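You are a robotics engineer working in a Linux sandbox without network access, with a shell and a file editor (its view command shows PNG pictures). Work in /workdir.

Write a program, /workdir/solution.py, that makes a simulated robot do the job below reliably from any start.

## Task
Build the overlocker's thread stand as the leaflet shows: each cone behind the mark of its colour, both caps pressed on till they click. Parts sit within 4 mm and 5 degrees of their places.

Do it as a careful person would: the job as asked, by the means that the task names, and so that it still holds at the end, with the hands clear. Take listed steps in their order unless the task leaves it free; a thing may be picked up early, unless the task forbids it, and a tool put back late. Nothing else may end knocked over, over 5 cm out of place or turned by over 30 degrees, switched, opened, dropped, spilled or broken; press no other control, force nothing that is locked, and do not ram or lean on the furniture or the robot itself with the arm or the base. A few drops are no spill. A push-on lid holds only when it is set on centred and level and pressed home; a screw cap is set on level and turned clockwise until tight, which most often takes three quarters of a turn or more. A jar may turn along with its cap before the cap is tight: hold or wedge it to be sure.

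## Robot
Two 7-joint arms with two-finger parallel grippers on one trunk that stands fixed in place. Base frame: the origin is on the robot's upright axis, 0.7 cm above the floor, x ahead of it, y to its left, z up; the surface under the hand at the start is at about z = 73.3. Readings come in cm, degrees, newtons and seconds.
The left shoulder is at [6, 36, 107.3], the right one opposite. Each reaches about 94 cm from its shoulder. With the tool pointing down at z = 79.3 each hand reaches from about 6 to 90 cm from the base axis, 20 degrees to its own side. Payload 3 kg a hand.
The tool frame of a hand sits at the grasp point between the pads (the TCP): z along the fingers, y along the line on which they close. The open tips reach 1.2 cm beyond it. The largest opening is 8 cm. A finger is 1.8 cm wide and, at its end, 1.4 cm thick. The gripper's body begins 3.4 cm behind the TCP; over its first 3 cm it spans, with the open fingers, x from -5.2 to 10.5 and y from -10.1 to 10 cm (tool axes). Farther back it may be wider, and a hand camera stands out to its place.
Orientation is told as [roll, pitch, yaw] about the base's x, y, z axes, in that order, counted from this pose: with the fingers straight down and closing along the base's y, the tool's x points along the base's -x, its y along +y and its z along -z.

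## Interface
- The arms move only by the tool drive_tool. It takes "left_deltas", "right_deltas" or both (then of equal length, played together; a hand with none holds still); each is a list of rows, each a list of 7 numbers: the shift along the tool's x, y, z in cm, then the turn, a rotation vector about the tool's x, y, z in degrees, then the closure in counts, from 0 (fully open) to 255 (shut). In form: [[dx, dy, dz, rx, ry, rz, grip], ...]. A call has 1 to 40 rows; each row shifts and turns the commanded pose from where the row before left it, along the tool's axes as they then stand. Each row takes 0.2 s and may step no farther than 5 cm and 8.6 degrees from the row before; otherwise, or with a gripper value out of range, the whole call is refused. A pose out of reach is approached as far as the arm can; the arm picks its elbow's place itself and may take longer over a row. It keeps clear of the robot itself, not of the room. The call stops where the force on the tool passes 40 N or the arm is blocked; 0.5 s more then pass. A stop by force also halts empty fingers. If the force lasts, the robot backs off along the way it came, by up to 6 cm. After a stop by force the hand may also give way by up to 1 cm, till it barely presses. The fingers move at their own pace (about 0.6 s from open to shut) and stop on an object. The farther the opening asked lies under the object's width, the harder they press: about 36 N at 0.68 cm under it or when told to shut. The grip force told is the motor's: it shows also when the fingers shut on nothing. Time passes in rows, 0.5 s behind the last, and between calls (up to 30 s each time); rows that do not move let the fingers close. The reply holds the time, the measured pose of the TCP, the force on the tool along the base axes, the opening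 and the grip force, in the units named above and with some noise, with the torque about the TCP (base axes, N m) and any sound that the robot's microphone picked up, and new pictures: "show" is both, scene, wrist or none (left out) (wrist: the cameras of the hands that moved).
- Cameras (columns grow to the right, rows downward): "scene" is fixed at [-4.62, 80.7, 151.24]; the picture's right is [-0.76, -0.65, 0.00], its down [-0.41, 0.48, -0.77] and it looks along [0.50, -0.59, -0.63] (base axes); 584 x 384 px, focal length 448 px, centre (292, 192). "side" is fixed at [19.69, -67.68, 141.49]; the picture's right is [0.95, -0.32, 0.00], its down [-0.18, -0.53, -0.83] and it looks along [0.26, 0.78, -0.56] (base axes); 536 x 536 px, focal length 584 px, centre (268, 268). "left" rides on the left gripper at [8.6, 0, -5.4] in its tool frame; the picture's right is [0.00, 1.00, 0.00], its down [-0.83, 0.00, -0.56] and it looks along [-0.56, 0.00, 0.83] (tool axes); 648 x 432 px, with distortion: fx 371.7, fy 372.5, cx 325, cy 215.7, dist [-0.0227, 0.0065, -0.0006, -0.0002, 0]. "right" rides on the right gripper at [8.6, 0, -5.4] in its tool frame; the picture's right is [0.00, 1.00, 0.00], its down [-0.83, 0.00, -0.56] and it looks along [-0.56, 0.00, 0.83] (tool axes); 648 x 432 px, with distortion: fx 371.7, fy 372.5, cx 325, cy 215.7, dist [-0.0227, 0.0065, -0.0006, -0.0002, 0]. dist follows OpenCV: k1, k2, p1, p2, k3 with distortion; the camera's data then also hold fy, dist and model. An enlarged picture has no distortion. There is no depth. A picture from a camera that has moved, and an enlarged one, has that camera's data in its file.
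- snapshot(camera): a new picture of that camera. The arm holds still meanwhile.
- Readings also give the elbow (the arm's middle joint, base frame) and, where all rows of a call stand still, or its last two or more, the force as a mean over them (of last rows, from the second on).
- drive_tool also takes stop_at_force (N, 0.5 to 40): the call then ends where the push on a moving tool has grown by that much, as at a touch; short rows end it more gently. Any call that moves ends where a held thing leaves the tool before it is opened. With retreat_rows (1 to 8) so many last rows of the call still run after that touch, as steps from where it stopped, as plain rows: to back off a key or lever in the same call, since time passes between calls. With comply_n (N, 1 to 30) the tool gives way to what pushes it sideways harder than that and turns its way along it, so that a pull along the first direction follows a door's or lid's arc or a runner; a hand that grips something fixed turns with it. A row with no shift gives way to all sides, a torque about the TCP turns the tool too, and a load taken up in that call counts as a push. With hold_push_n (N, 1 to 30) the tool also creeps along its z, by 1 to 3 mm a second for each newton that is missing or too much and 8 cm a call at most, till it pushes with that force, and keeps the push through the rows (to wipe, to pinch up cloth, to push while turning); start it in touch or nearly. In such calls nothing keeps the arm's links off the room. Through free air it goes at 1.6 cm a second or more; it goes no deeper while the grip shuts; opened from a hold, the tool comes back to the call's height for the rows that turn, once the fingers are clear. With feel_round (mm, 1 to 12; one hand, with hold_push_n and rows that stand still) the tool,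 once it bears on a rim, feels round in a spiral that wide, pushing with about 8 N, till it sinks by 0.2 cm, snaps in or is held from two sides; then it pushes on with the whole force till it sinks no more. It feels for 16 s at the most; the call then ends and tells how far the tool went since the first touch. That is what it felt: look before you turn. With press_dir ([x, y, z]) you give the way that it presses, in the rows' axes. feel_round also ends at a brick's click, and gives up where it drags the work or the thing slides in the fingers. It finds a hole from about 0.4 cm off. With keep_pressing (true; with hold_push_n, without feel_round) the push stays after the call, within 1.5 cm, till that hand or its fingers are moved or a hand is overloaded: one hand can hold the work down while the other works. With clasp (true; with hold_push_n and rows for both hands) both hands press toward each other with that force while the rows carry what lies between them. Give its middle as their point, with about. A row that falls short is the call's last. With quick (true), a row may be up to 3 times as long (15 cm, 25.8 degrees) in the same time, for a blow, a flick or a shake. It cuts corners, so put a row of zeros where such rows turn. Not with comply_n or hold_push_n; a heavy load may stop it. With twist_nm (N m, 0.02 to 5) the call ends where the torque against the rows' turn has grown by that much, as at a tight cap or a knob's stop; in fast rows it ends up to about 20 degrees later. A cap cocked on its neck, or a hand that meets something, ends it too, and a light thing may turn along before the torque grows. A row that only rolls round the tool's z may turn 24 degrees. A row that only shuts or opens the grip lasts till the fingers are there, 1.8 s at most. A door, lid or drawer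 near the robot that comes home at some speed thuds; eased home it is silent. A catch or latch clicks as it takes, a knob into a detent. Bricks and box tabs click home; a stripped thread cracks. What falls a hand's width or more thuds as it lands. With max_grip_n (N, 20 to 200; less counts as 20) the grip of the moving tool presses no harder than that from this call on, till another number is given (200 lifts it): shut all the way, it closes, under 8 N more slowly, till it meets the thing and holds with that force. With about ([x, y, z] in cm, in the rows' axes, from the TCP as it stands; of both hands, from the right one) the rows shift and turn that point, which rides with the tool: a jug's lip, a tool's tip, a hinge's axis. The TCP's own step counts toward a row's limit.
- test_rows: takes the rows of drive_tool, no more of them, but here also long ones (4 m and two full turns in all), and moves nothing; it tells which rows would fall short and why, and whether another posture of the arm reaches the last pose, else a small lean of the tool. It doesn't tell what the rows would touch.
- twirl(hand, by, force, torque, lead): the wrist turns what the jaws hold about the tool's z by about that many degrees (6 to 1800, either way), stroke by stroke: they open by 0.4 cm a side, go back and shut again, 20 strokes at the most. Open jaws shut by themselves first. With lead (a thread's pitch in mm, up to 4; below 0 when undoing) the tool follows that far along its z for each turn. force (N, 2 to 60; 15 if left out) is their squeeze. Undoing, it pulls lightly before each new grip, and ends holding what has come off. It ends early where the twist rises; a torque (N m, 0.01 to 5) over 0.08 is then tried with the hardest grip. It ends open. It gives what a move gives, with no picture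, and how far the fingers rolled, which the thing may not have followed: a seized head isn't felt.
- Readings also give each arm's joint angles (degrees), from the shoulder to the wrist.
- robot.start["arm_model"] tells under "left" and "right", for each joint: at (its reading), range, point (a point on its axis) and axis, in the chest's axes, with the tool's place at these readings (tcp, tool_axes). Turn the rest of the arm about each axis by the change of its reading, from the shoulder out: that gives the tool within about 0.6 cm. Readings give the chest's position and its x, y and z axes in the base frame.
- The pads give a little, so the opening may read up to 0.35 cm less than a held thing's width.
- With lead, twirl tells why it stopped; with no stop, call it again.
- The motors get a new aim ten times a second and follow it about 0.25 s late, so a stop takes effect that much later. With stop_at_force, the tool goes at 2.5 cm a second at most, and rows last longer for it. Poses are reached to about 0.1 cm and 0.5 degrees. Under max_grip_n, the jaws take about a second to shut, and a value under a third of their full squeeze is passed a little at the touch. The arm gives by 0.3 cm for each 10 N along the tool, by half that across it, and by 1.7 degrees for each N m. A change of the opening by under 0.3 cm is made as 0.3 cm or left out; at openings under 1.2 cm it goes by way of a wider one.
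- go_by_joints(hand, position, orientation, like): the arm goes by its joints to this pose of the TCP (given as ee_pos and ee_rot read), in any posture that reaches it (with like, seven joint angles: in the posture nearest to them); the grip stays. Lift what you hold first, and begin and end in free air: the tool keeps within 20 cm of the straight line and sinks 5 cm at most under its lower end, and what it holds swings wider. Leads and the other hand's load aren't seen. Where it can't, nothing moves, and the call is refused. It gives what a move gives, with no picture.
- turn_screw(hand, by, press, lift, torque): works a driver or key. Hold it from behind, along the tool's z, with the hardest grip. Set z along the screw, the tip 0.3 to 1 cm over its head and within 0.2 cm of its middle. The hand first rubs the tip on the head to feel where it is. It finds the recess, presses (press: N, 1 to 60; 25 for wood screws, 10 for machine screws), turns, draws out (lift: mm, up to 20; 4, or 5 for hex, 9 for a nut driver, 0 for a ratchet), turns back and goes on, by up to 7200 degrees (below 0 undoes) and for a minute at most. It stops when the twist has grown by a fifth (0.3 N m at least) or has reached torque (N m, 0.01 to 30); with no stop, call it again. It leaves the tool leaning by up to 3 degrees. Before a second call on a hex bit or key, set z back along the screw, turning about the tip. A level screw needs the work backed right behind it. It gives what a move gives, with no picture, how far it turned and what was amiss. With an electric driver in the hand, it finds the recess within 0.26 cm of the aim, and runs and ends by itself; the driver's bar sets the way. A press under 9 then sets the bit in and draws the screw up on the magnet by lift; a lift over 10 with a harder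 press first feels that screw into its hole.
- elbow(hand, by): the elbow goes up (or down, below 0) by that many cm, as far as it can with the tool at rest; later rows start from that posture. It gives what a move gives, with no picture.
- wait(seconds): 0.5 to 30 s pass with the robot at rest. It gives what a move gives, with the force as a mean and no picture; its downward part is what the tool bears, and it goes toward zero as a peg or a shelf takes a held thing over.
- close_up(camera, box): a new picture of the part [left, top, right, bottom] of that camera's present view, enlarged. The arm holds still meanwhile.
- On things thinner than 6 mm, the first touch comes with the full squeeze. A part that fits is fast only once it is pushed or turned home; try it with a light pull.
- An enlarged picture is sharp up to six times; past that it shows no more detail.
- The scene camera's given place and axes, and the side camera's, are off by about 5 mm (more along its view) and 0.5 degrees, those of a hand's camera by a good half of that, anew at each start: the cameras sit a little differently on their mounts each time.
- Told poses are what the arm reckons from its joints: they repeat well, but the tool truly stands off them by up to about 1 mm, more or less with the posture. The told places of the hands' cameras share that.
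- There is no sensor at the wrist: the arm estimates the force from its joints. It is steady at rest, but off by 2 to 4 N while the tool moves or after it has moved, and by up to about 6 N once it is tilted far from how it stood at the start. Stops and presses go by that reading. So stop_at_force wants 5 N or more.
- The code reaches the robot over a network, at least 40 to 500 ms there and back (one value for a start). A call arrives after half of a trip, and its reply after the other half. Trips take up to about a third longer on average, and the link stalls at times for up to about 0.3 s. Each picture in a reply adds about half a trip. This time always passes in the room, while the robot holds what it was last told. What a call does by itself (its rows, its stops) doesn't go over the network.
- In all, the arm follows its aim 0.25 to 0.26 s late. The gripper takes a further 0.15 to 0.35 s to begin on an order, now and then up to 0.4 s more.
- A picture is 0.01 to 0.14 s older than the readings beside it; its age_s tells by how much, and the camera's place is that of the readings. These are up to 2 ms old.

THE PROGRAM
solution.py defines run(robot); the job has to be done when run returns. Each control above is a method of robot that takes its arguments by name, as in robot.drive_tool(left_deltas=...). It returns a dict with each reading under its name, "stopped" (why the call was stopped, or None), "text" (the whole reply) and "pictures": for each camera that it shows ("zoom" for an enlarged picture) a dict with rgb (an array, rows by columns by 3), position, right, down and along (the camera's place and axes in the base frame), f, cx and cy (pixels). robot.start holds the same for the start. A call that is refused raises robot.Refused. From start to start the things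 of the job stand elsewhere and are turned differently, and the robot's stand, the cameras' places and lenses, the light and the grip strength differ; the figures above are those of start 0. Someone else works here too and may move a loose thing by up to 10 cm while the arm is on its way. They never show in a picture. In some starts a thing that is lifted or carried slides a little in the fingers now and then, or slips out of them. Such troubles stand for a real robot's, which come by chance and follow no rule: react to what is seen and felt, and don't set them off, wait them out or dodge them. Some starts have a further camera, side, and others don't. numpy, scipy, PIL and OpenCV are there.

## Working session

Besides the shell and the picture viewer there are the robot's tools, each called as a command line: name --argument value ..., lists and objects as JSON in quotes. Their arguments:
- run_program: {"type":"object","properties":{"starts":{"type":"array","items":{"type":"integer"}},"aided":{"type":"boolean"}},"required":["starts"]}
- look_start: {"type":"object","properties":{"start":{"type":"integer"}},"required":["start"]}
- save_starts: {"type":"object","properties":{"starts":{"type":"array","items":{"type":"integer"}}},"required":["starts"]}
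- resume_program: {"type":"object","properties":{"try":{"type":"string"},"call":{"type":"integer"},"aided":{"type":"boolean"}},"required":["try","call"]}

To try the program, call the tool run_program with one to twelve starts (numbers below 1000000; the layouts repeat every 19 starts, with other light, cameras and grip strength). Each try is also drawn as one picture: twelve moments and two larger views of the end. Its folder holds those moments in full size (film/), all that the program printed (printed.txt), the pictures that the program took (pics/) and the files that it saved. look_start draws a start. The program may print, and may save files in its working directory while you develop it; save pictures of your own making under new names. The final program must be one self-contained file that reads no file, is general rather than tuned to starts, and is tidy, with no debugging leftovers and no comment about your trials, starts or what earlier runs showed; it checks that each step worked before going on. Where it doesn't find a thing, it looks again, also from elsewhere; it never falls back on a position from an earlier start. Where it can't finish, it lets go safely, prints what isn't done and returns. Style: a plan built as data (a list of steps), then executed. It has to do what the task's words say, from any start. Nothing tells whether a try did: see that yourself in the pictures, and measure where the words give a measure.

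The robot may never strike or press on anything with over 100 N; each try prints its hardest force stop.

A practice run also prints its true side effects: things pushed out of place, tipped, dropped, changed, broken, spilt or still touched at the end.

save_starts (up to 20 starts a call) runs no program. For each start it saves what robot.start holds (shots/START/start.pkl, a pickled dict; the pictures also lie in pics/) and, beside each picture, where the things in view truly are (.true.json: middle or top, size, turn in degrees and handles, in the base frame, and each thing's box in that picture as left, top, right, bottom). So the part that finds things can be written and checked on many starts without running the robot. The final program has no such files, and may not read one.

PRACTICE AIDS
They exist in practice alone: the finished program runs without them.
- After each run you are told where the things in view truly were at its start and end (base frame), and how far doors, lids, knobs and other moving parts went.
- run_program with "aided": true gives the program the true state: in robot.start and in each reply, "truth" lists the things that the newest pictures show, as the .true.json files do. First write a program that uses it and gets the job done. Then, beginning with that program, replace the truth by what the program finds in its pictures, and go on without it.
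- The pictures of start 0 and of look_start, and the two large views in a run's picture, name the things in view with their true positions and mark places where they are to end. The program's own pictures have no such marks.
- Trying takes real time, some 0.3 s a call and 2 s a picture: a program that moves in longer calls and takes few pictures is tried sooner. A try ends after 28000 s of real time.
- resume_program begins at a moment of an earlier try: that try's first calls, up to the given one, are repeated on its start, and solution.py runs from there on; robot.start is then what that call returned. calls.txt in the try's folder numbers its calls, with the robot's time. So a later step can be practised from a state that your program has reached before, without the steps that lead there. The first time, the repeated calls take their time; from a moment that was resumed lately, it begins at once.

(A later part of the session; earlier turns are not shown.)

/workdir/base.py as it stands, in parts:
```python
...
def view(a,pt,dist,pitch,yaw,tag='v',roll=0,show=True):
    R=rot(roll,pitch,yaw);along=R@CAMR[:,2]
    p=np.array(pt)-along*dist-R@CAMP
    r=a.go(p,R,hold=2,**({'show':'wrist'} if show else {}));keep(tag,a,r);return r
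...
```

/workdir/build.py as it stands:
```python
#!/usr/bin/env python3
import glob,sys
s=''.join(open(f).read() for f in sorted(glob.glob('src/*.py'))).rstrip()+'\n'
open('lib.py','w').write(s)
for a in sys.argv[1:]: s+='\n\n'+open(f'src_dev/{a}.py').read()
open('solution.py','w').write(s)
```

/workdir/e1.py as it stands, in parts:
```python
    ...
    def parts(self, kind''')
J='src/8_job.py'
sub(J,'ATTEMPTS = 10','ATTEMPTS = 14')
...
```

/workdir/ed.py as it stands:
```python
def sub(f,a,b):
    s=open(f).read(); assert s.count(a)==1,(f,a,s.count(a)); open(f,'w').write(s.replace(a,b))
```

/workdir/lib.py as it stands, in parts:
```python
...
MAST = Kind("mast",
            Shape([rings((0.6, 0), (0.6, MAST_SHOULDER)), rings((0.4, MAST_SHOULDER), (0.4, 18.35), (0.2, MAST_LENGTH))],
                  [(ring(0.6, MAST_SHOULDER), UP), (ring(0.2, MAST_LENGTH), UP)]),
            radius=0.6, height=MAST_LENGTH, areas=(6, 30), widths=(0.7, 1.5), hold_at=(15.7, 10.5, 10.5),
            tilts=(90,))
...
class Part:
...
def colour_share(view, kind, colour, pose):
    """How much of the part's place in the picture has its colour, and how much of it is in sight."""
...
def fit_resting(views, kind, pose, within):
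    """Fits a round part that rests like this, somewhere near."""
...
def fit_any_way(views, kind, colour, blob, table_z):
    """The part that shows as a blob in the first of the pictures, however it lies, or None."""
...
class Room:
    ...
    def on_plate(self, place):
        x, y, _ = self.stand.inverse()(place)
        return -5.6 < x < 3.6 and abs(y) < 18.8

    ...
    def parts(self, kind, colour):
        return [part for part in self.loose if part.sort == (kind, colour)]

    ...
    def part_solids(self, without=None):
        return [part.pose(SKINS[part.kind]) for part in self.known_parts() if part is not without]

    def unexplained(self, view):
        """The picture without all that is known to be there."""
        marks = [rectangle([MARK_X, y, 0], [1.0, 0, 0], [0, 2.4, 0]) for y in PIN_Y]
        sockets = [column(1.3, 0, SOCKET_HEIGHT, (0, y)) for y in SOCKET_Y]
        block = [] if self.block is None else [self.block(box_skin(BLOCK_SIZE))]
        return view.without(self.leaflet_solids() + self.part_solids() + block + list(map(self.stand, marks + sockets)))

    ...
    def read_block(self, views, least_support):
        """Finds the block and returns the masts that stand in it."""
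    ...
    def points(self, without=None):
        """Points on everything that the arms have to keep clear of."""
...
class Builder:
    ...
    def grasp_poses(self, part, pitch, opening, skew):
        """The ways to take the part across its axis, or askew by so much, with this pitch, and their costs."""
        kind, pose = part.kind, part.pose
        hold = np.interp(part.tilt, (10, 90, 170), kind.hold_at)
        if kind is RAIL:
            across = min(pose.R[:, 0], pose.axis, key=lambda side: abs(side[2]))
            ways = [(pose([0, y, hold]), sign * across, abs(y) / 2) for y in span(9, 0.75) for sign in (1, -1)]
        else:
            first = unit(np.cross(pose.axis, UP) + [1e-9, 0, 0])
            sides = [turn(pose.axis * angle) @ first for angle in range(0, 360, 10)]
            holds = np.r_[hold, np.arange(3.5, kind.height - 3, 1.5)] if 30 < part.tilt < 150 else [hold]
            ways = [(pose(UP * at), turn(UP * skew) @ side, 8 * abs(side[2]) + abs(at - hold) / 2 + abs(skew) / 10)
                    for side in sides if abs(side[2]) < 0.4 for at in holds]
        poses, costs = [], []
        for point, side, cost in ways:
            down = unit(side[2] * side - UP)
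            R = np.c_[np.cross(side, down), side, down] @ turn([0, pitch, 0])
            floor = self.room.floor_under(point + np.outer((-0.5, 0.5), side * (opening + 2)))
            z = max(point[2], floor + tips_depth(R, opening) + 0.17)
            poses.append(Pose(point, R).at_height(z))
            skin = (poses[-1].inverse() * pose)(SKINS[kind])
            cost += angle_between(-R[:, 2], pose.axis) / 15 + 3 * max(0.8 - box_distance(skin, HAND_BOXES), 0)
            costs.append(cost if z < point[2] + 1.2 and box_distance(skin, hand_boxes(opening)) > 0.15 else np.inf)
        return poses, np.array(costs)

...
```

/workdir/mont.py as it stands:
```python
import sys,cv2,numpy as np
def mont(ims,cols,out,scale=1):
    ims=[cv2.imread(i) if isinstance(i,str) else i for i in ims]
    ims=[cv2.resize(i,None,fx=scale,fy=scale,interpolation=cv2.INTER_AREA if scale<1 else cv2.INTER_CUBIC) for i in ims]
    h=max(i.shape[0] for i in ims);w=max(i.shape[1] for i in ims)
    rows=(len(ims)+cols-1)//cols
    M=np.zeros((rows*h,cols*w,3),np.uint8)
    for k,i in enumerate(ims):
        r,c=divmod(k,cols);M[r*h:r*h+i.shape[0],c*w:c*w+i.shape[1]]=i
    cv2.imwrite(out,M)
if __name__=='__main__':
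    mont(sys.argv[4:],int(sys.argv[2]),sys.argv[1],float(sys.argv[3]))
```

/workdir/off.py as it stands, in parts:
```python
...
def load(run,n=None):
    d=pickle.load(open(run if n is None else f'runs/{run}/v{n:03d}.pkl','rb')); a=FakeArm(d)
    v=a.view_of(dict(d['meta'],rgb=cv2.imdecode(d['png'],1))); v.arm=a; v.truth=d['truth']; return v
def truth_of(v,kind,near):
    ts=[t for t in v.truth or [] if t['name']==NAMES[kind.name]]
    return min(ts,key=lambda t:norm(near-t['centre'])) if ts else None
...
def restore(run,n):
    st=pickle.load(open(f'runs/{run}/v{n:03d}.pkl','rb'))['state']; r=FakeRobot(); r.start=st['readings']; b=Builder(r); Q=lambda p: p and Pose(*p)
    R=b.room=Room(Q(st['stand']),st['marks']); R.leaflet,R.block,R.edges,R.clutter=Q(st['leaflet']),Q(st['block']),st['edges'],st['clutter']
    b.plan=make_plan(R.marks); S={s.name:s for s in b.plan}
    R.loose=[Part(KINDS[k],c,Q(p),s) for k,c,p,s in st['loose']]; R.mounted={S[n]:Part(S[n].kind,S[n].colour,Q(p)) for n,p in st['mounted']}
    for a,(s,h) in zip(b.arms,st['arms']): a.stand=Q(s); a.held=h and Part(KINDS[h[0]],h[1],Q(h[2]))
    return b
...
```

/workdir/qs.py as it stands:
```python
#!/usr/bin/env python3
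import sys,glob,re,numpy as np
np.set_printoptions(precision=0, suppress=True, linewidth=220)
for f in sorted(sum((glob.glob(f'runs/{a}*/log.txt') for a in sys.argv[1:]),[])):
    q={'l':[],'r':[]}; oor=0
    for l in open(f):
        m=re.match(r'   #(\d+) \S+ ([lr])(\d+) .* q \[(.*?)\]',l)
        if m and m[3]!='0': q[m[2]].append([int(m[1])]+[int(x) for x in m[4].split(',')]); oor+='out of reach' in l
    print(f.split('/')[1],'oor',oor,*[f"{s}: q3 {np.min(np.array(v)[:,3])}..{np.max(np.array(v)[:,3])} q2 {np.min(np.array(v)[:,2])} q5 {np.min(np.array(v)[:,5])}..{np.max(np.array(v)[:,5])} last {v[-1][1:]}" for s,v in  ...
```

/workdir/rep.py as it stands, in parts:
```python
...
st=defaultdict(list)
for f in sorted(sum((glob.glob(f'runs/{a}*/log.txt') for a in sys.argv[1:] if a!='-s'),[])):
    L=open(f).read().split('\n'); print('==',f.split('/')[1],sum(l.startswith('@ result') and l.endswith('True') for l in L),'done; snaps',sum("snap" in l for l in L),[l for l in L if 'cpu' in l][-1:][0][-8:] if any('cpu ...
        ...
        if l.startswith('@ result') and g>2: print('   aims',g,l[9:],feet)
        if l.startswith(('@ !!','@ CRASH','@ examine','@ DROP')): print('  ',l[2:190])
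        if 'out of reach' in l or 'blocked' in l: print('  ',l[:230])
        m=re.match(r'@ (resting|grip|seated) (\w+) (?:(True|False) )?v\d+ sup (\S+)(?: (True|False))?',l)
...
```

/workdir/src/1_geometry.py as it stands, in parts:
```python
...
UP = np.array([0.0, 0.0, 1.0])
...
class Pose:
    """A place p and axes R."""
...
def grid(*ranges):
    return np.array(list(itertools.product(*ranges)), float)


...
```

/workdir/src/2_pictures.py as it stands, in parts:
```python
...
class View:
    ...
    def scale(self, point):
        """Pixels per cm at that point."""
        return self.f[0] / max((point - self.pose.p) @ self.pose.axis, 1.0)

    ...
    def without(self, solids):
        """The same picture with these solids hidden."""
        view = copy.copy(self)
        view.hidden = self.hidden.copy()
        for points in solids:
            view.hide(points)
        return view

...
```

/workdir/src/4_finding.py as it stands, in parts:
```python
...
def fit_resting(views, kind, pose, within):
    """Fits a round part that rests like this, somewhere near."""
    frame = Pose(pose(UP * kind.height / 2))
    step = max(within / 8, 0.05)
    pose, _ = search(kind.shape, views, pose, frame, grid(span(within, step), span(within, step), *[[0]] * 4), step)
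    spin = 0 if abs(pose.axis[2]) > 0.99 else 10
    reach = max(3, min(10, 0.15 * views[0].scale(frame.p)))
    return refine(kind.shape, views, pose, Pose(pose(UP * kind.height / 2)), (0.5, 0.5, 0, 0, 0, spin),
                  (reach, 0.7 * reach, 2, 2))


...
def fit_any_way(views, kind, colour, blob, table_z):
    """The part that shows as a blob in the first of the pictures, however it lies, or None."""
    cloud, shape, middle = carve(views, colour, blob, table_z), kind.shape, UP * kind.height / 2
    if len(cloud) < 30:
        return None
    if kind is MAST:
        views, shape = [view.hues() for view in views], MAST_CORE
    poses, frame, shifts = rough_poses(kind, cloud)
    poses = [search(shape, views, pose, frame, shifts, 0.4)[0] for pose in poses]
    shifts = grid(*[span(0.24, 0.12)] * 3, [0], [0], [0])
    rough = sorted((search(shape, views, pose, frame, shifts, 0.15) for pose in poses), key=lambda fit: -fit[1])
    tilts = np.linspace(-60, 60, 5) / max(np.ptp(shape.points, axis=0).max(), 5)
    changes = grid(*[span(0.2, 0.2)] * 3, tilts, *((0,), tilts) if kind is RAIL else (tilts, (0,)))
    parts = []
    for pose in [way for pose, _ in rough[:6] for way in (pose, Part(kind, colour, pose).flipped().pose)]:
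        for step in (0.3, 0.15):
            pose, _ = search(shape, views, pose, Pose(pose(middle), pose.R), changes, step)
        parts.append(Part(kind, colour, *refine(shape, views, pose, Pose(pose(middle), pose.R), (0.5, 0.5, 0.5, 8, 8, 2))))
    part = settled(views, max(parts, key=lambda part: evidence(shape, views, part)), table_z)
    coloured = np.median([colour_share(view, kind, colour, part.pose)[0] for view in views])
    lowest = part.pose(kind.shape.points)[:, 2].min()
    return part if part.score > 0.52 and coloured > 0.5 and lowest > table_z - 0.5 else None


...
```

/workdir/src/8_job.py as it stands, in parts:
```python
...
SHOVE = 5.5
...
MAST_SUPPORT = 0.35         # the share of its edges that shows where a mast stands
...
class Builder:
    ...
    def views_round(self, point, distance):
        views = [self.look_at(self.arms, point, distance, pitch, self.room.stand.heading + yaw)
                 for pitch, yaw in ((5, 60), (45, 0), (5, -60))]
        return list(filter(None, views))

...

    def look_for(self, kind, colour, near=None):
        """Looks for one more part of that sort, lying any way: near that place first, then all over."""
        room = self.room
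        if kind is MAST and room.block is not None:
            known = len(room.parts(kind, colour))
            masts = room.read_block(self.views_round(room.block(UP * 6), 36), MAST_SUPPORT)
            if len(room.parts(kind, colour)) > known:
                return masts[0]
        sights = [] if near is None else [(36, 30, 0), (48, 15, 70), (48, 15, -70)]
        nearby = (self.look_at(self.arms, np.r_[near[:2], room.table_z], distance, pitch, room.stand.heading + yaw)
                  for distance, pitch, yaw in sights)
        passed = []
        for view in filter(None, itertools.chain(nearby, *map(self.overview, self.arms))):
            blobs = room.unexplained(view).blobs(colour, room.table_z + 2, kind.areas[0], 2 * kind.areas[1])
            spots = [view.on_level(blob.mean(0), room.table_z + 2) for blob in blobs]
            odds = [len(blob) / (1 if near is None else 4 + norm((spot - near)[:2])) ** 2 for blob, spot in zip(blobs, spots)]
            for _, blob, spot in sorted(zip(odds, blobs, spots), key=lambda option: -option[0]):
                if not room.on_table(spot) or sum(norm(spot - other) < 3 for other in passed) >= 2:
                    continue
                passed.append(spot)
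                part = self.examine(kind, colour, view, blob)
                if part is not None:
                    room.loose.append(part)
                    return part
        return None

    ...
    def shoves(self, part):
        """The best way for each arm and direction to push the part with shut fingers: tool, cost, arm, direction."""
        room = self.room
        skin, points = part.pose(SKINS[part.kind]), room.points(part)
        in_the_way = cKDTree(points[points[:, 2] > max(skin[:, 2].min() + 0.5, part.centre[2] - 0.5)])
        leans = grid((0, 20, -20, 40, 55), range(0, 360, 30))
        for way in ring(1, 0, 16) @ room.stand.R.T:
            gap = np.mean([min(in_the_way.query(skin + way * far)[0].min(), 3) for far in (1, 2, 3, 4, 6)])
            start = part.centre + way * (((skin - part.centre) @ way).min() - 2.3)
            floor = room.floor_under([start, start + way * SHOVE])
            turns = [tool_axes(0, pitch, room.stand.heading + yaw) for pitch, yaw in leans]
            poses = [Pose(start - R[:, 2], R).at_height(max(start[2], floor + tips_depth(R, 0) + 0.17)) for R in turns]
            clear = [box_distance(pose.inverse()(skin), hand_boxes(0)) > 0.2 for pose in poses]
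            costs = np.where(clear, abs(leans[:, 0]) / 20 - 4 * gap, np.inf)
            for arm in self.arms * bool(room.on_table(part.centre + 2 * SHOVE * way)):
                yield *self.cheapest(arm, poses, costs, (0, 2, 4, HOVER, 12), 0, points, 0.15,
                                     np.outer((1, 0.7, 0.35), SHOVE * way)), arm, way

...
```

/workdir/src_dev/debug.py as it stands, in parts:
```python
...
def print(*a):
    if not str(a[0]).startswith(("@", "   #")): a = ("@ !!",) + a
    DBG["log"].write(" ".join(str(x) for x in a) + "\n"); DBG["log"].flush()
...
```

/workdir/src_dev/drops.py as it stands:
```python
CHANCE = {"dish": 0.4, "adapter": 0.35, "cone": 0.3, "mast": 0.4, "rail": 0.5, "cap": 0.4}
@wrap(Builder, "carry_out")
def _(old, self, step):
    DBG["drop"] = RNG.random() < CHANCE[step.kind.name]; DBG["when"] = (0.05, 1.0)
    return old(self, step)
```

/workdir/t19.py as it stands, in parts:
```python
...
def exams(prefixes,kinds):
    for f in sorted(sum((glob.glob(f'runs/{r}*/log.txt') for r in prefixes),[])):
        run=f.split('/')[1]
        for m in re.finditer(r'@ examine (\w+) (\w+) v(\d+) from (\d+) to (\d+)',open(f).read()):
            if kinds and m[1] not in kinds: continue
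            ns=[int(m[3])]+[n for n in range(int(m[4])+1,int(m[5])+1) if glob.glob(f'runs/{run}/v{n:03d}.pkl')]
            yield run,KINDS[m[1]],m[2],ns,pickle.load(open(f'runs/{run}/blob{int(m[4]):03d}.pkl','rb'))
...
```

```bash
cd /workdir && cat > e2.py <<'E'
from ed import sub
J='src/8_job.py'
sub(J,'np.arange(3.5, kind.height - 3, 1.5)','np.arange(2.3, kind.height - 2, 1.4)')
sub(J,'z < point[2] + 1.2 and','z < point[2] + 1.3 and')
E
python3 e2.py; ./build.py; cat > t30.py <<'E'
from off import *
import lib,sys
from t19 import exams
old=lib.settled; last={}
def s(*a): last['p']=old(*a); return last['p']
lib.settled=s
seen=set()
for run,kind,c,ns,blob in list(exams(['012','010'],['mast']))[:46]:
    room=restore(run,ns[0]).room; views=[load(run,n) for n in ns]
    blobs=room.unexplained(views[0]).blobs(c,room.table_z+2,kind.areas[0],2*kind.areas[1])
    blobs=[b for b in blobs if cKDTree(blob).query(b)[0].min()<1]
    if not blobs: continue
    last.clear(); fit_any_way(views,kind,c,blobs[0],room.table_z); p=last.get('p')
    t=p and truth_of(views[-1],kind,p.centre)
    print(run,ns[0],p and f"{p.score:.2f} col {np.median([colour_share(v,kind,c,p.pose)[0] for v in views]):.2f} tilt {p.tilt:.0f}",t and p.centre-t['centre'])
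E
python3 t30.py
```

```text
010_start43 361 0.92 col 0.82 tilt 90 [ 0.03  0.1  -0.  ]
012_start59 400 0.82 col 0.81 tilt 90 [0.02 0.02 0.11]
012_start59 423 0.79 col 0.80 tilt 88 [-0.01 -0.04  0.12]
012_start59 439 0.81 col 0.81 tilt 89 [ 0.01 -0.02  0.08]
012_start59 455 0.81 col 0.80 tilt 87 [-0.01 -0.03  0.23]
012_start59 471 0.81 col 0.82 tilt 89 [-0.02  0.    0.2 ]
012_start59 487 0.78 col 0.82 tilt 88 [ 0.02 -0.01  0.11]
012_start59 503 0.75 col 0.80 tilt 86 [-0.02 -0.02  0.35]
012_start59 519 0.74 col 0.80 tilt 92 [-0.1  -0.08  0.76]
012_start59 535 0.75 col 0.81 tilt 88 [ 0.01 -0.02  0.09]
012_start62 601 0.35 col 0.38 tilt 144 [26.71 16.53 -2.64]
012_start62 709 0.68 col 0.84 tilt 92 [-0.15 -0.03  0.39]
012_start62 740 0.28 col 0.57 tilt 171 [ 3.97 -1.54  2.44]
012_start62 760 0.12 col 0.59 tilt 138 [ 28.64 -25.81   4.64]
012_start62 774 0.21 col 0.13 tilt 171 [ 4.86 -1.34  0.83]
012_start62 822 0.54 col 0.70 tilt 90 [-0.01 -0.23 -0.13]
012_start62 844 0.54 col 0.74 tilt 91 [-0.01 -0.17 -0.08]
012_start62 858 0.46 col 0.81 tilt 91 [-0.1   0.03  0.1 ]
012_start62 878 0.43 col 0.81 tilt 91 [-0.08  0.03  0.14]
```

```bash
cd /workdir && cat > t31.py <<'E'
from off import *
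from t19 import exams
for run,kind,c,ns,blob in list(exams(['012_start62'],['mast']))[:9]:
    room=restore(run,ns[0]).room; views=[load(run,n) for n in ns[1:]]
    near=np.array([62.85,17.73,0]); t=truth_of(views[-1],MAST,near+[0,0,82])
    for vs in (views,[v.without(room.part_solids()) for v in views]):
      out=[]
      for nr in (near,near+[-8,3,0],near+[-3,-8,0]):
        fits=[fit_resting(vs,MAST,Pose([*nr[:2],room.table_z+f]),2.5) for f in (0,1.4,3.4)]
        p,s=max(fits,key=lambda f:f[1]); out+=[round(s,2)]+[p(UP*9.3)-t['centre']]*(nr is near)
      print(ns[1],*out,end=' | ')
    print()
E
python3 t31.py
```

```text
581 0.51 [-0.2   0.17 -0.04] 0.23 0.32 | 581 0.34 [0.09 0.09 1.36] 0.09 0.28 | 
587 0.82 [ 0.05  0.54 -0.04] 0.52 0.29 | 587 0.82 [-0.16 -0.14  3.36] 0.32 0.34 | 
595 0.74 [-0.11  0.06 -0.04] 0.27 0.28 | 595 0.8 [-0.11  0.07 -0.04] 0.12 0.23 | 
603 0.41 [-2.79 -2.12  3.36] 0.44 0.25 | 603 0.8 [-0.25 -0.21  1.36] 0.32 0.26 | 
609 0.0 [-0.25  0.13 -0.04] 0.0 0.0 | 609 0.0 [-0.25  0.13 -0.04] 0.0 0.0 | 
615 0.75 [-0.1   0.05 -0.04] 0.25 0.3 | 615 0.8 [-0.1   0.05 -0.04] 0.12 0.26 | 
621 0.76 [-0.13  0.02  3.36] 0.38 0.24 | 621 0.84 [-0.24 -0.18  3.36] 0.3 0.2 | 
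629 0.77 [-0.08  0.03 -0.04] 0.3 0.27 | 629 0.79 [-0.09  0.04 -0.04] 0.23 0.23 | 
635 0.77 [-0.11  0.06 -0.04] 0.27 0.28 | 635 0.79 [-0.1   0.07 -0.04] 0.2 0.28 | 
```

```bash
cd /workdir && cat > e3.py <<'E'
from ed import sub
J='src/8_job.py'
sub(J,'''    def look_for(self, kind''','''    def look_for_upright_mast(self, near):
        """Looks for one more mast in the block, then on its foot near that place."""
        room, known = self.room, len(self.room.parts(MAST, "steel"))
        if room.block is not None:
            masts = room.read_block(self.views_round(room.block(UP * 6), 36), MAST_SUPPORT)
            if len(room.parts(MAST, "steel")) > known:
                return masts[0]
        if near is not None:
            foot = Pose([*near[:2], room.stand.p[2] if room.on_plate(near) else room.table_z])
            views = [room.unexplained(view) for view in self.views_round(foot(UP * 6), 36)]
            mast = Part(MAST, "steel", *fit_resting(views, MAST, foot, 2.5))
            if mast.score > 0.55:
                room.loose.append(mast)
                return mast
        return None

    def look_for(self, kind''')
sub(J,'''        if kind is MAST and room.block is not None:
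            known = len(room.parts(kind, colour))
            masts = room.read_block(self.views_round(room.block(UP * 6), 36), MAST_SUPPORT)
            if len(room.parts(kind, colour)) > known:
                return masts[0]
        sights''','''        mast = kind is MAST and self.look_for_upright_mast(near)
        if mast:
            return mast
        sights''')
F='src/4_finding.py'
sub(F,'''    return part if part.score > 0.52 and coloured > 0.5 and lowest > table_z - 0.5 else None''','''    sure = part.score > (0.4 if kind is MAST else 0.52) and coloured > 0.5
    return part if sure and lowest > table_z - 0.5 else None''')
sub(F,'reach = max(3, min(10, 0.15 * views[0].scale(frame.p)))','reach = max([3] + [min(10, 0.15 * view.scale(frame.p)) for view in views[:1]])')
sub(J,'''        leans = grid((0, 20, -20, 40, 55), range(0, 360, 30))
''','''        tall = cKDTree(points[points[:, 2] > room.table_z + 4.5, :2])
        leans = grid((0, 20, -20, 40, 55), range(0, 360, 30))
''')
sub(J,'''            start = part.centre + way * (((skin - part.centre) @ way).min() - 2.3)
''','''            elbow_room = min(tall.query((part.centre + 2.5 * SHOVE * way)[:2])[0], 12)
            start = part.centre + way * (((skin - part.centre) @ way).min() - 2.3) + 0.5 * UP
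''')
sub(J,'abs(leans[:, 0]) / 20 - 4 * gap, np.inf)','abs(leans[:, 0]) / 20 - 4 * gap - elbow_room / 3, np.inf)')
E
python3 e3.py; python3 - <<'E'
import re
s=open('/workdir/rep.py').read()
s=s.replace("""        if l.startswith(('@ !!','@ CRASH','@ examine','@ DROP')): print('  ',l[2:190])
        if 'out of reach' in l or 'blocked' in l: print('  ',l[:230])""","""        if l.startswith(('@ !!','@ CRASH','@ examine','@ DROP')) and not l.endswith('None') and shown<24 and ('-e' in sys.argv or 'examine' not in l): shown+=1; print('  ',re.sub(r'from \\d+ to \\d+|array|err.*truetilt','',l[2:190]))""")
s=s.replace("    g=0\n    for l","    g=0; shown=0; print('   false',sum(l.startswith('@ examine') and l.endswith('None') for l in L),'short',sum('out of reach' in l or 'blocked' in l for l in L),'resets',sum(\"'like'\" in l for l in L),'calls',sum(l.startswith('   #') for l in L))\n    for l").replace("if a!='-s'","if a[0]!='-'")
open('/workdir/rep.py','w').write(s)
E
echo 'CHANCE = {"dish": 0.15, "adapter": 0.2, "cone": 0.25, "mast": 0.4, "rail": 0.6, "cap": 0.5}
@wrap(Builder, "carry_out")
def _(old, self, step):
    DBG["drop"] = RNG.random() < CHANCE[step.kind.name]; DBG["when"] = (0.05, 1.0)
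    return old(self, step)' > src_dev/drops.py; ./build.py debug drop drops
```

```text
(no output)
```

run_program --starts '[63,64,65,76,77,78]' --aided true

```text
start 63: the program ran to its end; ended at 3827 s after 1399 calls; force stops 0; side effects: none; picture: runs/013_start63/film.png
truly, at the start (base frame, cm): cone dish middle [67.1, 14.9, 75.0], turned -69.0 degrees; cone adapter middle [42.3, -12.3, 76.0], turned -39.0 degrees; overlock cone middle [46.9, 55.2, 79.7], turned -64.0 degrees; cone dish middle [53.0, -14.9, 75.0], turned -133.0 degrees; cone adapter middle [41.8, 8.0, 76.0], turned 151.0 degrees; overlock cone middle [35.2, 42.7, 79.7], turned -95.0 degrees; cone dish middle [60.0, -7.9, 75.0], turned -155.0 degrees; cone adapter middle [69.9, 1.6, 76.0], turned -48.0 degrees; overlock cone middle [30.7, 51.8, 79.7], turned -77.0 degrees; cone dish middle [62.6, -24.4, 75.0], turned -8.0 degrees; cone adapter middle [40.3, 15.3, 76.0], turned 9.0 degrees; overlock cone middle [44.4, 44.4, 79.7], turned -101.0 degrees; stand mast middle [67.9, -6.5, 84.1], turned -76.0 degrees; stand mast middle [69.5, -12.7, 84.1], turned -76.0 degrees; thread guide rail middle [59.5, 40.7, 76.1], turned -76.0 degrees; mast cap middle [35.6, 32.3, 75.4], turned -113.0 degrees
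truly, at the end (base frame, cm): cone dish middle [52.4, 30.1, 76.4], turned -84.0 degrees; cone adapter middle [58.1, 8.0, 77.8], turned -57.0 degrees; overlock cone middle [52.6, 30.3, 81.5], turned -62.0 degrees; cone dish middle [56.1, 15.3, 76.4], turned -132.0 degrees; cone adapter middle [54.2, 22.6, 77.8], turned 83.0 degrees; overlock cone middle [53.9, 22.4, 81.6], turned -124.0 degrees; cone dish middle [54.3, 22.6, 76.4], turned 175.0 degrees; cone adapter middle [56.1, 15.3, 77.8], turned -34.0 degrees; overlock cone middle [56.2, 15.3, 81.5], turned -94.0 degrees; cone dish middle [58.0, 7.9, 76.4], turned 81.0 degrees; cone adapter middle [52.4, 30.1, 77.8], turned 57.0 degrees; overlock cone middle [58.1, 8.0, 81.5], turned -6.0 degrees; stand mast middle [51.0, 35.6, 85.1], turned 4.0 degrees; stand mast middle [59.5, 2.3, 85.1], turned 52.0 degrees; thread guide rail middle [59.8, 19.9, 82.5], turned 134.0 degrees; mast cap middle [35.6, 32.3, 75.4], turned -113.0 degrees

start 64: the program ran to its end; ended at 2164 s after 779 calls; force stops 0; side effects: none; picture: runs/013_start64/film.png
truly, at the start (base frame, cm): cone dish middle [74.9, -6.2, 74.6], turned -153.0 degrees; cone adapter middle [67.3, -16.7, 75.6], turned -133.0 degrees; overlock cone middle [68.3, 43.1, 79.3], turned 65.0 degrees; cone dish middle [59.0, -26.2, 74.6], turned 18.0 degrees; cone adapter middle [74.3, -15.2, 75.6], turned 98.0 degrees; overlock cone middle [50.9, 30.0, 79.3], turned -139.0 degrees; cone dish middle [81.0, -26.2, 74.6], turned 26.0 degrees; cone adapter middle [48.5, 3.7, 75.6], turned 13.0 degrees; overlock cone middle [57.1, 44.9, 79.3], turned 119.0 degrees; cone dish middle [50.0, -6.9, 74.6], turned -162.0 degrees;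 cone adapter middle [57.9, 0.8, 75.6], turned -142.0 degrees; overlock cone middle [64.1, 34.3, 79.3], turned -91.0 degrees; stand mast middle [71.9, -21.8, 83.7], turned -95.0 degrees; stand mast middle [71.4, -28.2, 83.7], turned -95.0 degrees; thread guide rail middle [75.1, 24.0, 74.5], turned -95.0 degrees; mast cap middle [59.1, 28.8, 75.0], turned 100.0 degrees
truly, at the end (base frame, cm): cone dish middle [68.8, 10.1, 76.0], turned -128.0 degrees; overlock cone middle [69.4, 17.9, 81.1], turned 38.0 degrees; cone dish middle [68.1, 2.6, 76.0], turned -2.0 degrees; cone adapter middle [68.1, 2.6, 77.4], turned 63.0 degrees; overlock cone middle [68.8, 10.2, 81.1], turned -179.0 degrees; cone dish middle [67.4, -4.9, 76.0], turned -110.0 degrees; cone adapter middle [69.5, 17.8, 77.4], turned -82.0 degrees; overlock cone middle [68.1, 2.6, 81.1], turned 69.0 degrees; cone dish middle [69.4, 17.7, 76.0], turned -92.0 degrees; cone adapter middle [68.8, 10.1, 77.4], turned -123.0 degrees; overlock cone middle [67.4, -4.9, 81.1], turned -51.0 degrees; stand mast middle [70.0, 23.5, 84.7], turned 104.0 degrees; stand mast middle [66.9, -10.7, 84.7], turned -141.0 degrees; thread guide rail middle [68.5, 6.5, 92.4], turned 85.0 degrees; mast cap middle [70.0, 23.5, 94.0], turned 91.0 degrees; mast cap middle [66.9, -10.7, 94.0], turned 29.0 degrees

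start 65: the program ran to its end; ended at 1744 s after 782 calls; force stops 0; side effects: stand cap0 on the floor; stand cap1 on the floor; picture: runs/013_start65/film.png
truly, at the start (base frame, cm): cone dish middle [39.1, -10.9, 73.8], turned -138.0 degrees; cone adapter middle [42.5, -2.3, 74.8], turned 179.0 degrees; overlock cone middle [59.4, 36.3, 78.4], turned -83.0 degrees; cone dish middle [38.4, -25.0, 73.8], turned -109.0 degrees; cone adapter middle [38.4, 5.0, 74.8], turned 20.0 degrees; overlock cone middle [47.8, 22.8, 78.4], turned -78.0 degrees; cone dish middle [66.5, -39.6, 73.8], turned 125.0 degrees; cone adapter middle [64.3, -13.1, 74.8], turned -109.0 degrees; overlock cone middle [51.3, 38.5, 78.4], turned -95.0 degrees; cone dish middle [47.1, -29.3, 73.8], turned 26.0 degrees; cone adapter middle [61.8, -25.8, 74.8], turned 48.0 degrees; overlock cone middle [62.6, 23.0, 78.4], turned -126.0 degrees; stand mast middle [56.3, -31.4, 82.9], turned -102.0 degrees; stand mast middle [55.1, -37.7, 82.9], turned -102.0 degrees; thread guide rail middle [69.4, 14.7, 74.9], turned -102.0 degrees; mast cap middle [43.3, 2.9, 74.2], turned 7.0 degrees
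truly, at the end (base frame, cm): cone dish middle [58.4, 8.2, 75.2], turned -87.0 degrees; cone adapter middle [56.9, 0.7, 76.6], turned 146.0 degrees; overlock cone middle [58.4, 8.2, 80.2], turned -97.0 degrees; cone dish middle [56.8, 0.7, 75.2], turned -60.0 degrees; cone adapter middle [58.4, 8.1, 76.6], turned 53.0 degrees; overlock cone middle [56.8, 0.7, 80.2], turned -141.0 degrees; cone dish middle [53.8, -14.2, 75.2], turned -53.0 degrees; cone adapter middle [55.3, -6.7, 76.6], turned -105.0 degrees; overlock cone middle [55.3, -6.8, 80.2], turned -63.0 degrees; cone dish middle [55.3, -6.7, 75.2], turned 90.0 degrees; cone adapter middle [53.8, -14.1, 76.6], turned 4.0 degrees; overlock cone middle [53.8, -14.2, 80.2], turned -92.0 degrees; stand mast middle [59.5, 13.9, 83.9], turned 174.0 degrees; stand mast middle [52.6, -19.8, 83.9], turned -116.0 degrees; thread guide rail middle [56.1, -3.1, 91.6], turned 78.0 degrees; mast cap middle [17.8, 5.5, 0.2], turned -119.0 degrees

start 76: the program ran to its end; ended at 2052 s after 874 calls; force stops 0; side effects: stand cap0 is still touched; picture: runs/013_start76/film.png
truly, at the start (base frame, cm): cone dish middle [41.9, 23.6, 74.2], turned 19.0 degrees; cone adapter middle [32.6, 18.8, 75.2], turned -53.0 degrees; overlock cone middle [48.0, 58.9, 78.9], turned -104.0 degrees; cone dish middle [60.2, -23.8, 74.2], turned -92.0 degrees; cone adapter middle [51.7, -13.5, 75.2], turned 61.0 degrees; overlock cone middle [31.4, 41.3, 78.9], turned -162.0 degrees; cone dish middle [62.5, 1.9, 74.2], turned -158.0 degrees; cone adapter middle [33.0, 10.4, 75.2], turned 169.0 degrees; overlock cone middle [37.8, 54.9, 78.9], turned -104.0 degrees; cone dish middle [37.6, -4.8, 74.2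], turned 44.0 degrees; cone adapter middle [37.5, -16.8, 75.2], turned 94.0 degrees; overlock cone middle [50.7, 47.4, 78.9], turned -74.0 degrees; stand mast middle [62.9, -6.1, 83.3], turned -80.0 degrees; stand mast middle [64.0, -12.4, 83.3], turned -80.0 degrees; thread guide rail middle [58.2, 41.6, 75.3], turned -80.0 degrees; mast cap middle [39.1, 37.3, 74.6], turned 128.0 degrees
truly, at the end (base frame, cm): cone dish middle [50.3, 31.5, 75.6], turned 7.0 degrees; cone adapter middle [50.3, 31.5, 77.0], turned -127.0 degrees; overlock cone middle [50.1, 31.6, 80.7], turned -4.0 degrees; cone dish middle [52.9, 16.5, 75.6], turned -112.0 degrees; cone adapter middle [52.9, 16.5, 77.0], turned 41.0 degrees; overlock cone middle [51.7, 24.0, 80.7], turned 157.0 degrees; cone dish middle [54.2, 9.0, 75.6], turned -178.0 degrees; cone adapter middle [51.7, 24.0, 77.0], turned 113.0 degrees; overlock cone middle [53.0, 16.5, 80.7], turned -79.0 degrees; cone dish middle [51.6, 24.0, 75.6], turned 99.0 degrees; cone adapter middle [54.2, 9.0, 77.0], turned 74.0 degrees; overlock cone middle [54.2, 9.0, 80.7], turned -154.0 degrees; stand mast middle [49.3, 37.2, 84.3], turned -34.0 degrees; stand mast middle [55.2, 3.3, 84.3], turned -83.0 degrees; thread guide rail middle [52.3, 20.3, 92.0], turned 100.0 degrees; mast cap middle [14.8, 31.5, 75.0], turned 100.0 degrees

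start 77: the program ran to its end; ended at 959 s after 435 calls; force stops 0; side effects: none; picture: runs/013_start77/film.png
truly, at the start (base frame, cm): cone dish middle [76.5, -30.2, 74.7], turned 119.0 degrees; cone adapter middle [64.3, -13.8, 75.7], turned 168.0 degrees; overlock cone middle [52.0, 50.6, 79.3], turned 63.0 degrees; cone dish middle [70.8, -5.2, 74.7], turned 169.0 degrees; cone adapter middle [50.5, -12.6, 75.7], turned -60.0 degrees; overlock cone middle [36.1, 32.8, 79.3], turned -84.0 degrees; cone dish middle [39.8, 4.5, 74.7], turned 152.0 degrees; cone adapter middle [48.3, -5.3, 75.7], turned -45.0 degrees; overlock cone middle [44.2, 42.2, 79.3], turned -80.0 degrees; cone dish middle [60.6, -26.5, 74.7], turned 2.0 degrees; cone adapter middle [68.9, 4.4, 75.7], turned -10.0 degrees; overlock cone middle [55.3, 40.5, 79.3], turned -113.0 degrees; stand mast middle [69.3, -16.2, 83.8], turned -82.0 degrees; stand mast middle [70.2, -22.5, 83.8], turned -82.0 degrees; thread guide rail middle [66.3, 31.6, 75.8], turned -82.0 degrees; mast cap middle [44.5, 22.7, 75.1], turned 179.0 degrees
truly, at the end (base frame, cm): cone dish middle [61.2, -0.8, 76.1], turned 156.0 degrees; cone adapter middle [61.2, -0.8, 77.5], turned -154.0 degrees; overlock cone middle [58.0, 21.8, 81.1], turned 86.0 degrees; cone dish middle [59.1, 14.3, 76.1], turned 158.0 degrees; cone adapter middle [60.1, 6.8, 77.5], turned -7.0 degrees; overlock cone middle [59.2, 14.4, 81.1], turned -106.0 degrees; cone dish middle [58.0, 21.8, 76.1], turned -170.0 degrees; cone adapter middle [59.1, 14.3, 77.5], turned -44.0 degrees; overlock cone middle [60.1, 6.7, 81.1], turned -131.0 degrees; cone dish middle [60.1, 6.7, 76.1], turned 11.0 degrees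; cone adapter middle [58.1, 21.8, 77.5], turned -17.0 degrees; overlock cone middle [61.2, -0.8, 81.1], turned -150.0 degrees; stand mast middle [57.2, 27.6, 84.8], turned -50.0 degrees; stand mast middle [61.9, -6.5, 84.8], turned -82.0 degrees; thread guide rail middle [59.6, 10.5, 92.5], turned 98.0 degrees; mast cap middle [57.2, 27.6, 94.0], turned 171.0 degrees

start 78: the program ran to its end; ended at 1421 s after 549 calls; force stops 0; side effects: none; picture: runs/013_start78/film.png
truly, at the start (base frame, cm): cone dish middle [41.6, 2.8, 75.4], turned -133.0 degrees; cone adapter middle [48.8, 17.5, 76.4], turned -118.0 degrees; overlock cone middle [62.9, 58.3, 80.1], turned -81.0 degrees; cone dish middle [70.8, -25.5, 75.4], turned -33.0 degrees; cone adapter middle [37.4, 42.2, 76.4], turned -93.0 degrees; overlock cone middle [44.2, 49.0, 80.1], turned -98.0 degrees; cone dish middle [71.9, -13.4, 75.4], turned 146.0 degrees; cone adapter middle [39.3, -13.7, 76.4], turned 101.0 degrees; overlock cone middle [53.9, 62.6, 80.1], turned -99.0 degrees; cone dish middle [58.1, -0.4, 75.4], turned -97.0 degrees; cone adapter middle [50.4, -0.5, 76.4], turned -138.0 degrees; overlock cone middle [57.1, 46.4, 80.1], turned 121.0 degrees; stand mast middle [62.1, -6.5, 84.5], turned -93.0 degrees; stand mast middle [61.8, -12.8, 84.5], turned -93.0 degrees; thread guide rail middle [68.0, 41.1, 76.5], turned -93.0 degrees; mast cap middle [49.0, 29.6, 75.8], turned 80.0 degrees
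truly, at the end (base frame, cm): cone dish middle [58.1, 33.0, 76.8], turned -91.0 degrees; cone adapter middle [57.7, 25.5, 78.2], turned -116.0 degrees; overlock cone middle [58.1, 32.9, 81.9], turned -103.0 degrees; cone dish middle [56.9, 10.2, 76.8], turned -50.0 degrees; cone adapter middle [58.1, 33.0, 78.2], turned -96.0 degrees; overlock cone middle [57.8, 25.5, 81.9], turned -60.0 degrees; cone dish middle [57.3, 17.8, 76.8], turned 23.0 degrees; overlock cone middle [57.4, 17.8, 81.9], turned -90.0 degrees; cone dish middle [57.7, 25.4, 76.8], turned -40.0 degrees; cone adapter middle [57.4, 17.8, 78.2], turned 148.0 degrees; overlock cone middle [57.0, 10.2, 81.9], turned 54.0 degrees; stand mast middle [58.3, 38.8, 85.5], turned -47.0 degrees; stand mast middle [56.6, 4.4, 85.5], turned -97.0 degrees; thread guide rail middle [57.5, 21.6, 93.2], turned -93.0 degrees; mast cap middle [58.3, 38.7, 94.8], turned 91.0 degrees; mast cap middle [56.6, 4.5, 94.8], turned -160.0 degrees
```

```bash
cd /workdir && ./rep.py 013 | cut -c1-130; ./qs.py 013 | cut -c1-170
```

```text
== 013_start63 14 done; snaps 0  cpu 220
   false 65 short 0 resets 21 calls 895
   DROP at [56.06, 4.56, 89.9]
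   !! dish on pin 4: the dish has slipped out of the fingers
   !! dish on pin 4: the dish is pushed into the open
   !! adapter on pin 3: the adapter has slipped out of the fingers
   DROP at [48.42, -5.49, 81.23]
   !! adapter on pin 4: the adapter has slipped out of the fingers
   DROP at [51.65, 17.95, 100.43]
   !! red cone: the cone has slipped out of the fingers
   !! red cone: the cone is put down on a free spot
   !! red cone: the cone is put down on a free spot
   !! red cone: the cone is put down on a free spot
   DROP at [42.35, 20.71, 90.48]
   !! blue cone: the cone has slipped out of the fingers
   !! blue cone: something near the cone has been moved
   !! blue cone: the cone is put down on a free spot
   !! blue cone: the cone is put down on a free spot
   DROP at [56.65, 0.09, 100.11]
   !! left mast: the mast has slipped out of the fingers
   !! left mast: the mast is put down on a free spot
   DROP at [63.0, -8.86, 100.13]
   !! right mast: the mast has slipped out of the fingers
   aims 10 right mast True [-0.85, -0.85, -0.88, -0.84, -0.85, -0.87, -0.9, -0.88, -0.86, -0.86]
   DROP at [55.8, 18.27, 99.98]
   !! guide rail: the rail has slipped out of the fingers
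   !! guide rail: the rail is pushed into the open
== 013_start64 17 done; snaps 2  cpu 212
   false 1 short 0 resets 8 calls 578
   DROP at [56.43, 6.82, 81.54]
   !! dish on pin 1: the dish has slipped out of the fingers
   DROP at [67.44, -4.97, 89.59]
   !! dish on pin 4: the dish has slipped out of the fingers
   !! dish on pin 4: the dish is put down on a free spot
   DROP at [58.18, 8.5, 84.84]
   !! adapter on pin 1: the adapter has slipped out of the fingers
   !! adapter on pin 1: the adapter is put down on a free spot
   !! adapter on pin 1: the adapter is put down on a free spot
   !! adapter on pin 1: the adapter is put down on a free spot
   !! adapter on pin 1: the adapter is put down on a free spot
   !! adapter on pin 1: the adapter is put down on a free spot
   !! adapter on pin 1: the adapter is put down on a free spot
   !! adapter on pin 1: the adapter is put down on a free spot
   !! adapter on pin 1: the adapter has slipped out of the fingers
   !! adapter on pin 1: the adapter is put down on a free spot
   !! adapter on pin 1: the adapter is put down on a free spot
   !! adapter on pin 1: the adapter is put down on a free spot
   DROP at [64.04, -7.78, 88.84]
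   !! adapter on pin 4: the adapter has slipped out of the fingers
   aims 3 green cone True [8.05, 8.02, 8.67]
   DROP at [58.25, 13.67, 93.69]
   !! left mast: the mast has slipped out of the fingers
   !! left mast: something near the mast has been moved
   DROP at [64.12, -12.94, 101.78]
== 013_start65 15 done; snaps 0  cpu 120
   false 0 short 0 resets 3 calls 530
   DROP at [51.64, -17.04, 88.7]
   !! dish on pin 4: the dish has slipped out of the fingers
   !! dish on pin 4: the dish is put down on a free spot
   DROP at [55.51, 0.23, 89.98]
   !! adapter on pin 2: the adapter has slipped out of the fingers
   !! adapter on pin 2: the adapter is put down on a free spot
   !! adapter on pin 2: the adapter is put down on a free spot
   DROP at [49.94, 11.29, 93.14]
   !! green cone: the cone has slipped out of the fingers
   !! green cone: the cone is put down on a free spot
   !! green cone: the cone is put down on a free spot
   DROP at [44.18, -0.89, 96.98]
   !! left mast: the mast has slipped out of the fingers
   !! left cap: the cap isn't where it was
   DROP at [53.18, 9.49, 96.64]
   !! left cap: the cap has slipped out of the fingers
   !! left cap: no cap is to be seen
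   !! left cap: no cap is to be seen
   !! left cap: no cap is to be seen
   !! left cap: no cap is to be seen
   !! left cap: no cap is to be seen
   !! left cap: no cap is to be seen
   !! left cap: no cap is to be seen
   !! left cap: no cap is to be seen
== 013_start76 16 done; snaps 1  cpu 171
   false 0 short 0 resets 6 calls 597
   !! dish on pin 1: the dish has slipped out of the fingers
   !! adapter on pin 3: the adapter has slipped out of the fingers
   DROP at [41.7, 37.44, 91.62]
   !! yellow cone: the cone has slipped out of the fingers
   !! yellow cone: the cone is put down on a free spot
   !! yellow cone: the cone is put down on a free spot
   !! yellow cone: the cone has slipped out of the fingers
   !! yellow cone: the cone is put down on a free spot
   !! yellow cone: the cone is put down on a free spot
   !! yellow cone: the cone is put down on a free spot
   !! blue cone: the cone isn't where it was
   DROP at [56.05, -6.86, 95.43]
   !! right mast: the mast has slipped out of the fingers
   DROP at [57.97, 36.17, 95.02]
   !! guide rail: the rail has slipped out of the fingers
   !! guide rail: the rail is put down on a free spot
   DROP at [43.43, 37.36, 93.13]
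   !! left cap: the cap has slipped out of the fingers
   !! right cap: no cap is to be seen
   !! right cap: no cap is to be seen
   !! right cap: no cap is to be seen
   !! right cap: no cap is to be seen
   !! right cap: no cap is to be seen
   !! right cap: no cap is to be seen
== 013_start77 17 done; snaps 2 p cpu 82
   false 0 short 0 resets 0 calls 325
   DROP at [52.12, 5.05, 82.93]
   !! adapter on pin 2: the adapter has slipped out of the fingers
   DROP at [45.24, 26.29, 90.09]
   !! red cone: the cone has slipped out of the fingers
   !! red cone: the cone is put down on a free spot
   DROP at [45.59, 22.98, 79.53]
   !! left cap: the cap has slipped out of the fingers
== 013_start78 17 done; snaps 2 p cpu 99
   false 2 short 0 resets 2 calls 403
   aims 3 yellow cone True [8.05, 8.01, 8.73]
   DROP at [46.19, 47.03, 86.82]
   !! green cone: the cone has slipped out of the fingers
   DROP at [49.3, 18.59, 100.87]
   !! blue cone: the cone has slipped out of the fingers
   !! blue cone: the cone is put down on a free spot
   DROP at [56.6, 4.37, 100.56]
   !! right mast: the mast has slipped out of the fingers
   DROP at [67.84, 47.33, 90.31]
   !! guide rail: the rail has slipped out of the fingers
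   !! right cap: the cap has slipped out of the fingers
   !! right cap: the cap is put down on a free spot
013_start63	oor	0	l: q3 -36..61 q2 -46 q5 -26..43 last [-44, -25, -10, 136, -4, 68, -26]	r: q3 -56..51 q2 -51 q5 -44..58 last [-33, -26, -19, 136, -9, 69, -23]
013_start64	oor	0	l: q3 -28..54 q2 -34 q5 -75..43 last [-23, -28, -28, 135, -13, 70, -19]	r: q3 -45..122 q2 -36 q5 -71..26 last [0, -36, -45, 133, -27, 76, -7]
013_start65	oor	0	l: q3 -36..56 q2 -31 q5 -41..50 last [-43, -25, -10, 136, -5, 68, -26]	r: q3 -64..42 q2 -68 q5 -52..47 last [-36, -26, -17, 136, -8, 69, -23]
013_start76	oor	0	l: q3 -23..54 q2 -38 q5 -85..43 last [-33, -26, -19, 136, -9, 69, -22]	r: q3 -53..48 q2 -45 q5 -71..25 last [10, -44, -53, 133, -34, 79, -1]
013_start77	oor	0	l: q3 -25..35 q2 -27 q5 -64..31 last [-43, -25, -10, 136, -5, 69, -26]	r: q3 -39..36 q2 -32 q5 -34..8 last [-32, -26, -21, 136, -9, 69, -22]
013_start78	oor	0	l: q3 -34..54 q2 -31 q5 -83..33 last [-48, -24, -6, 136, -3, 69, -28]	r: q3 -56..29 q2 -55 q5 -43..58 last [-19, -29, -31, 136, -15, 70, -17]
```

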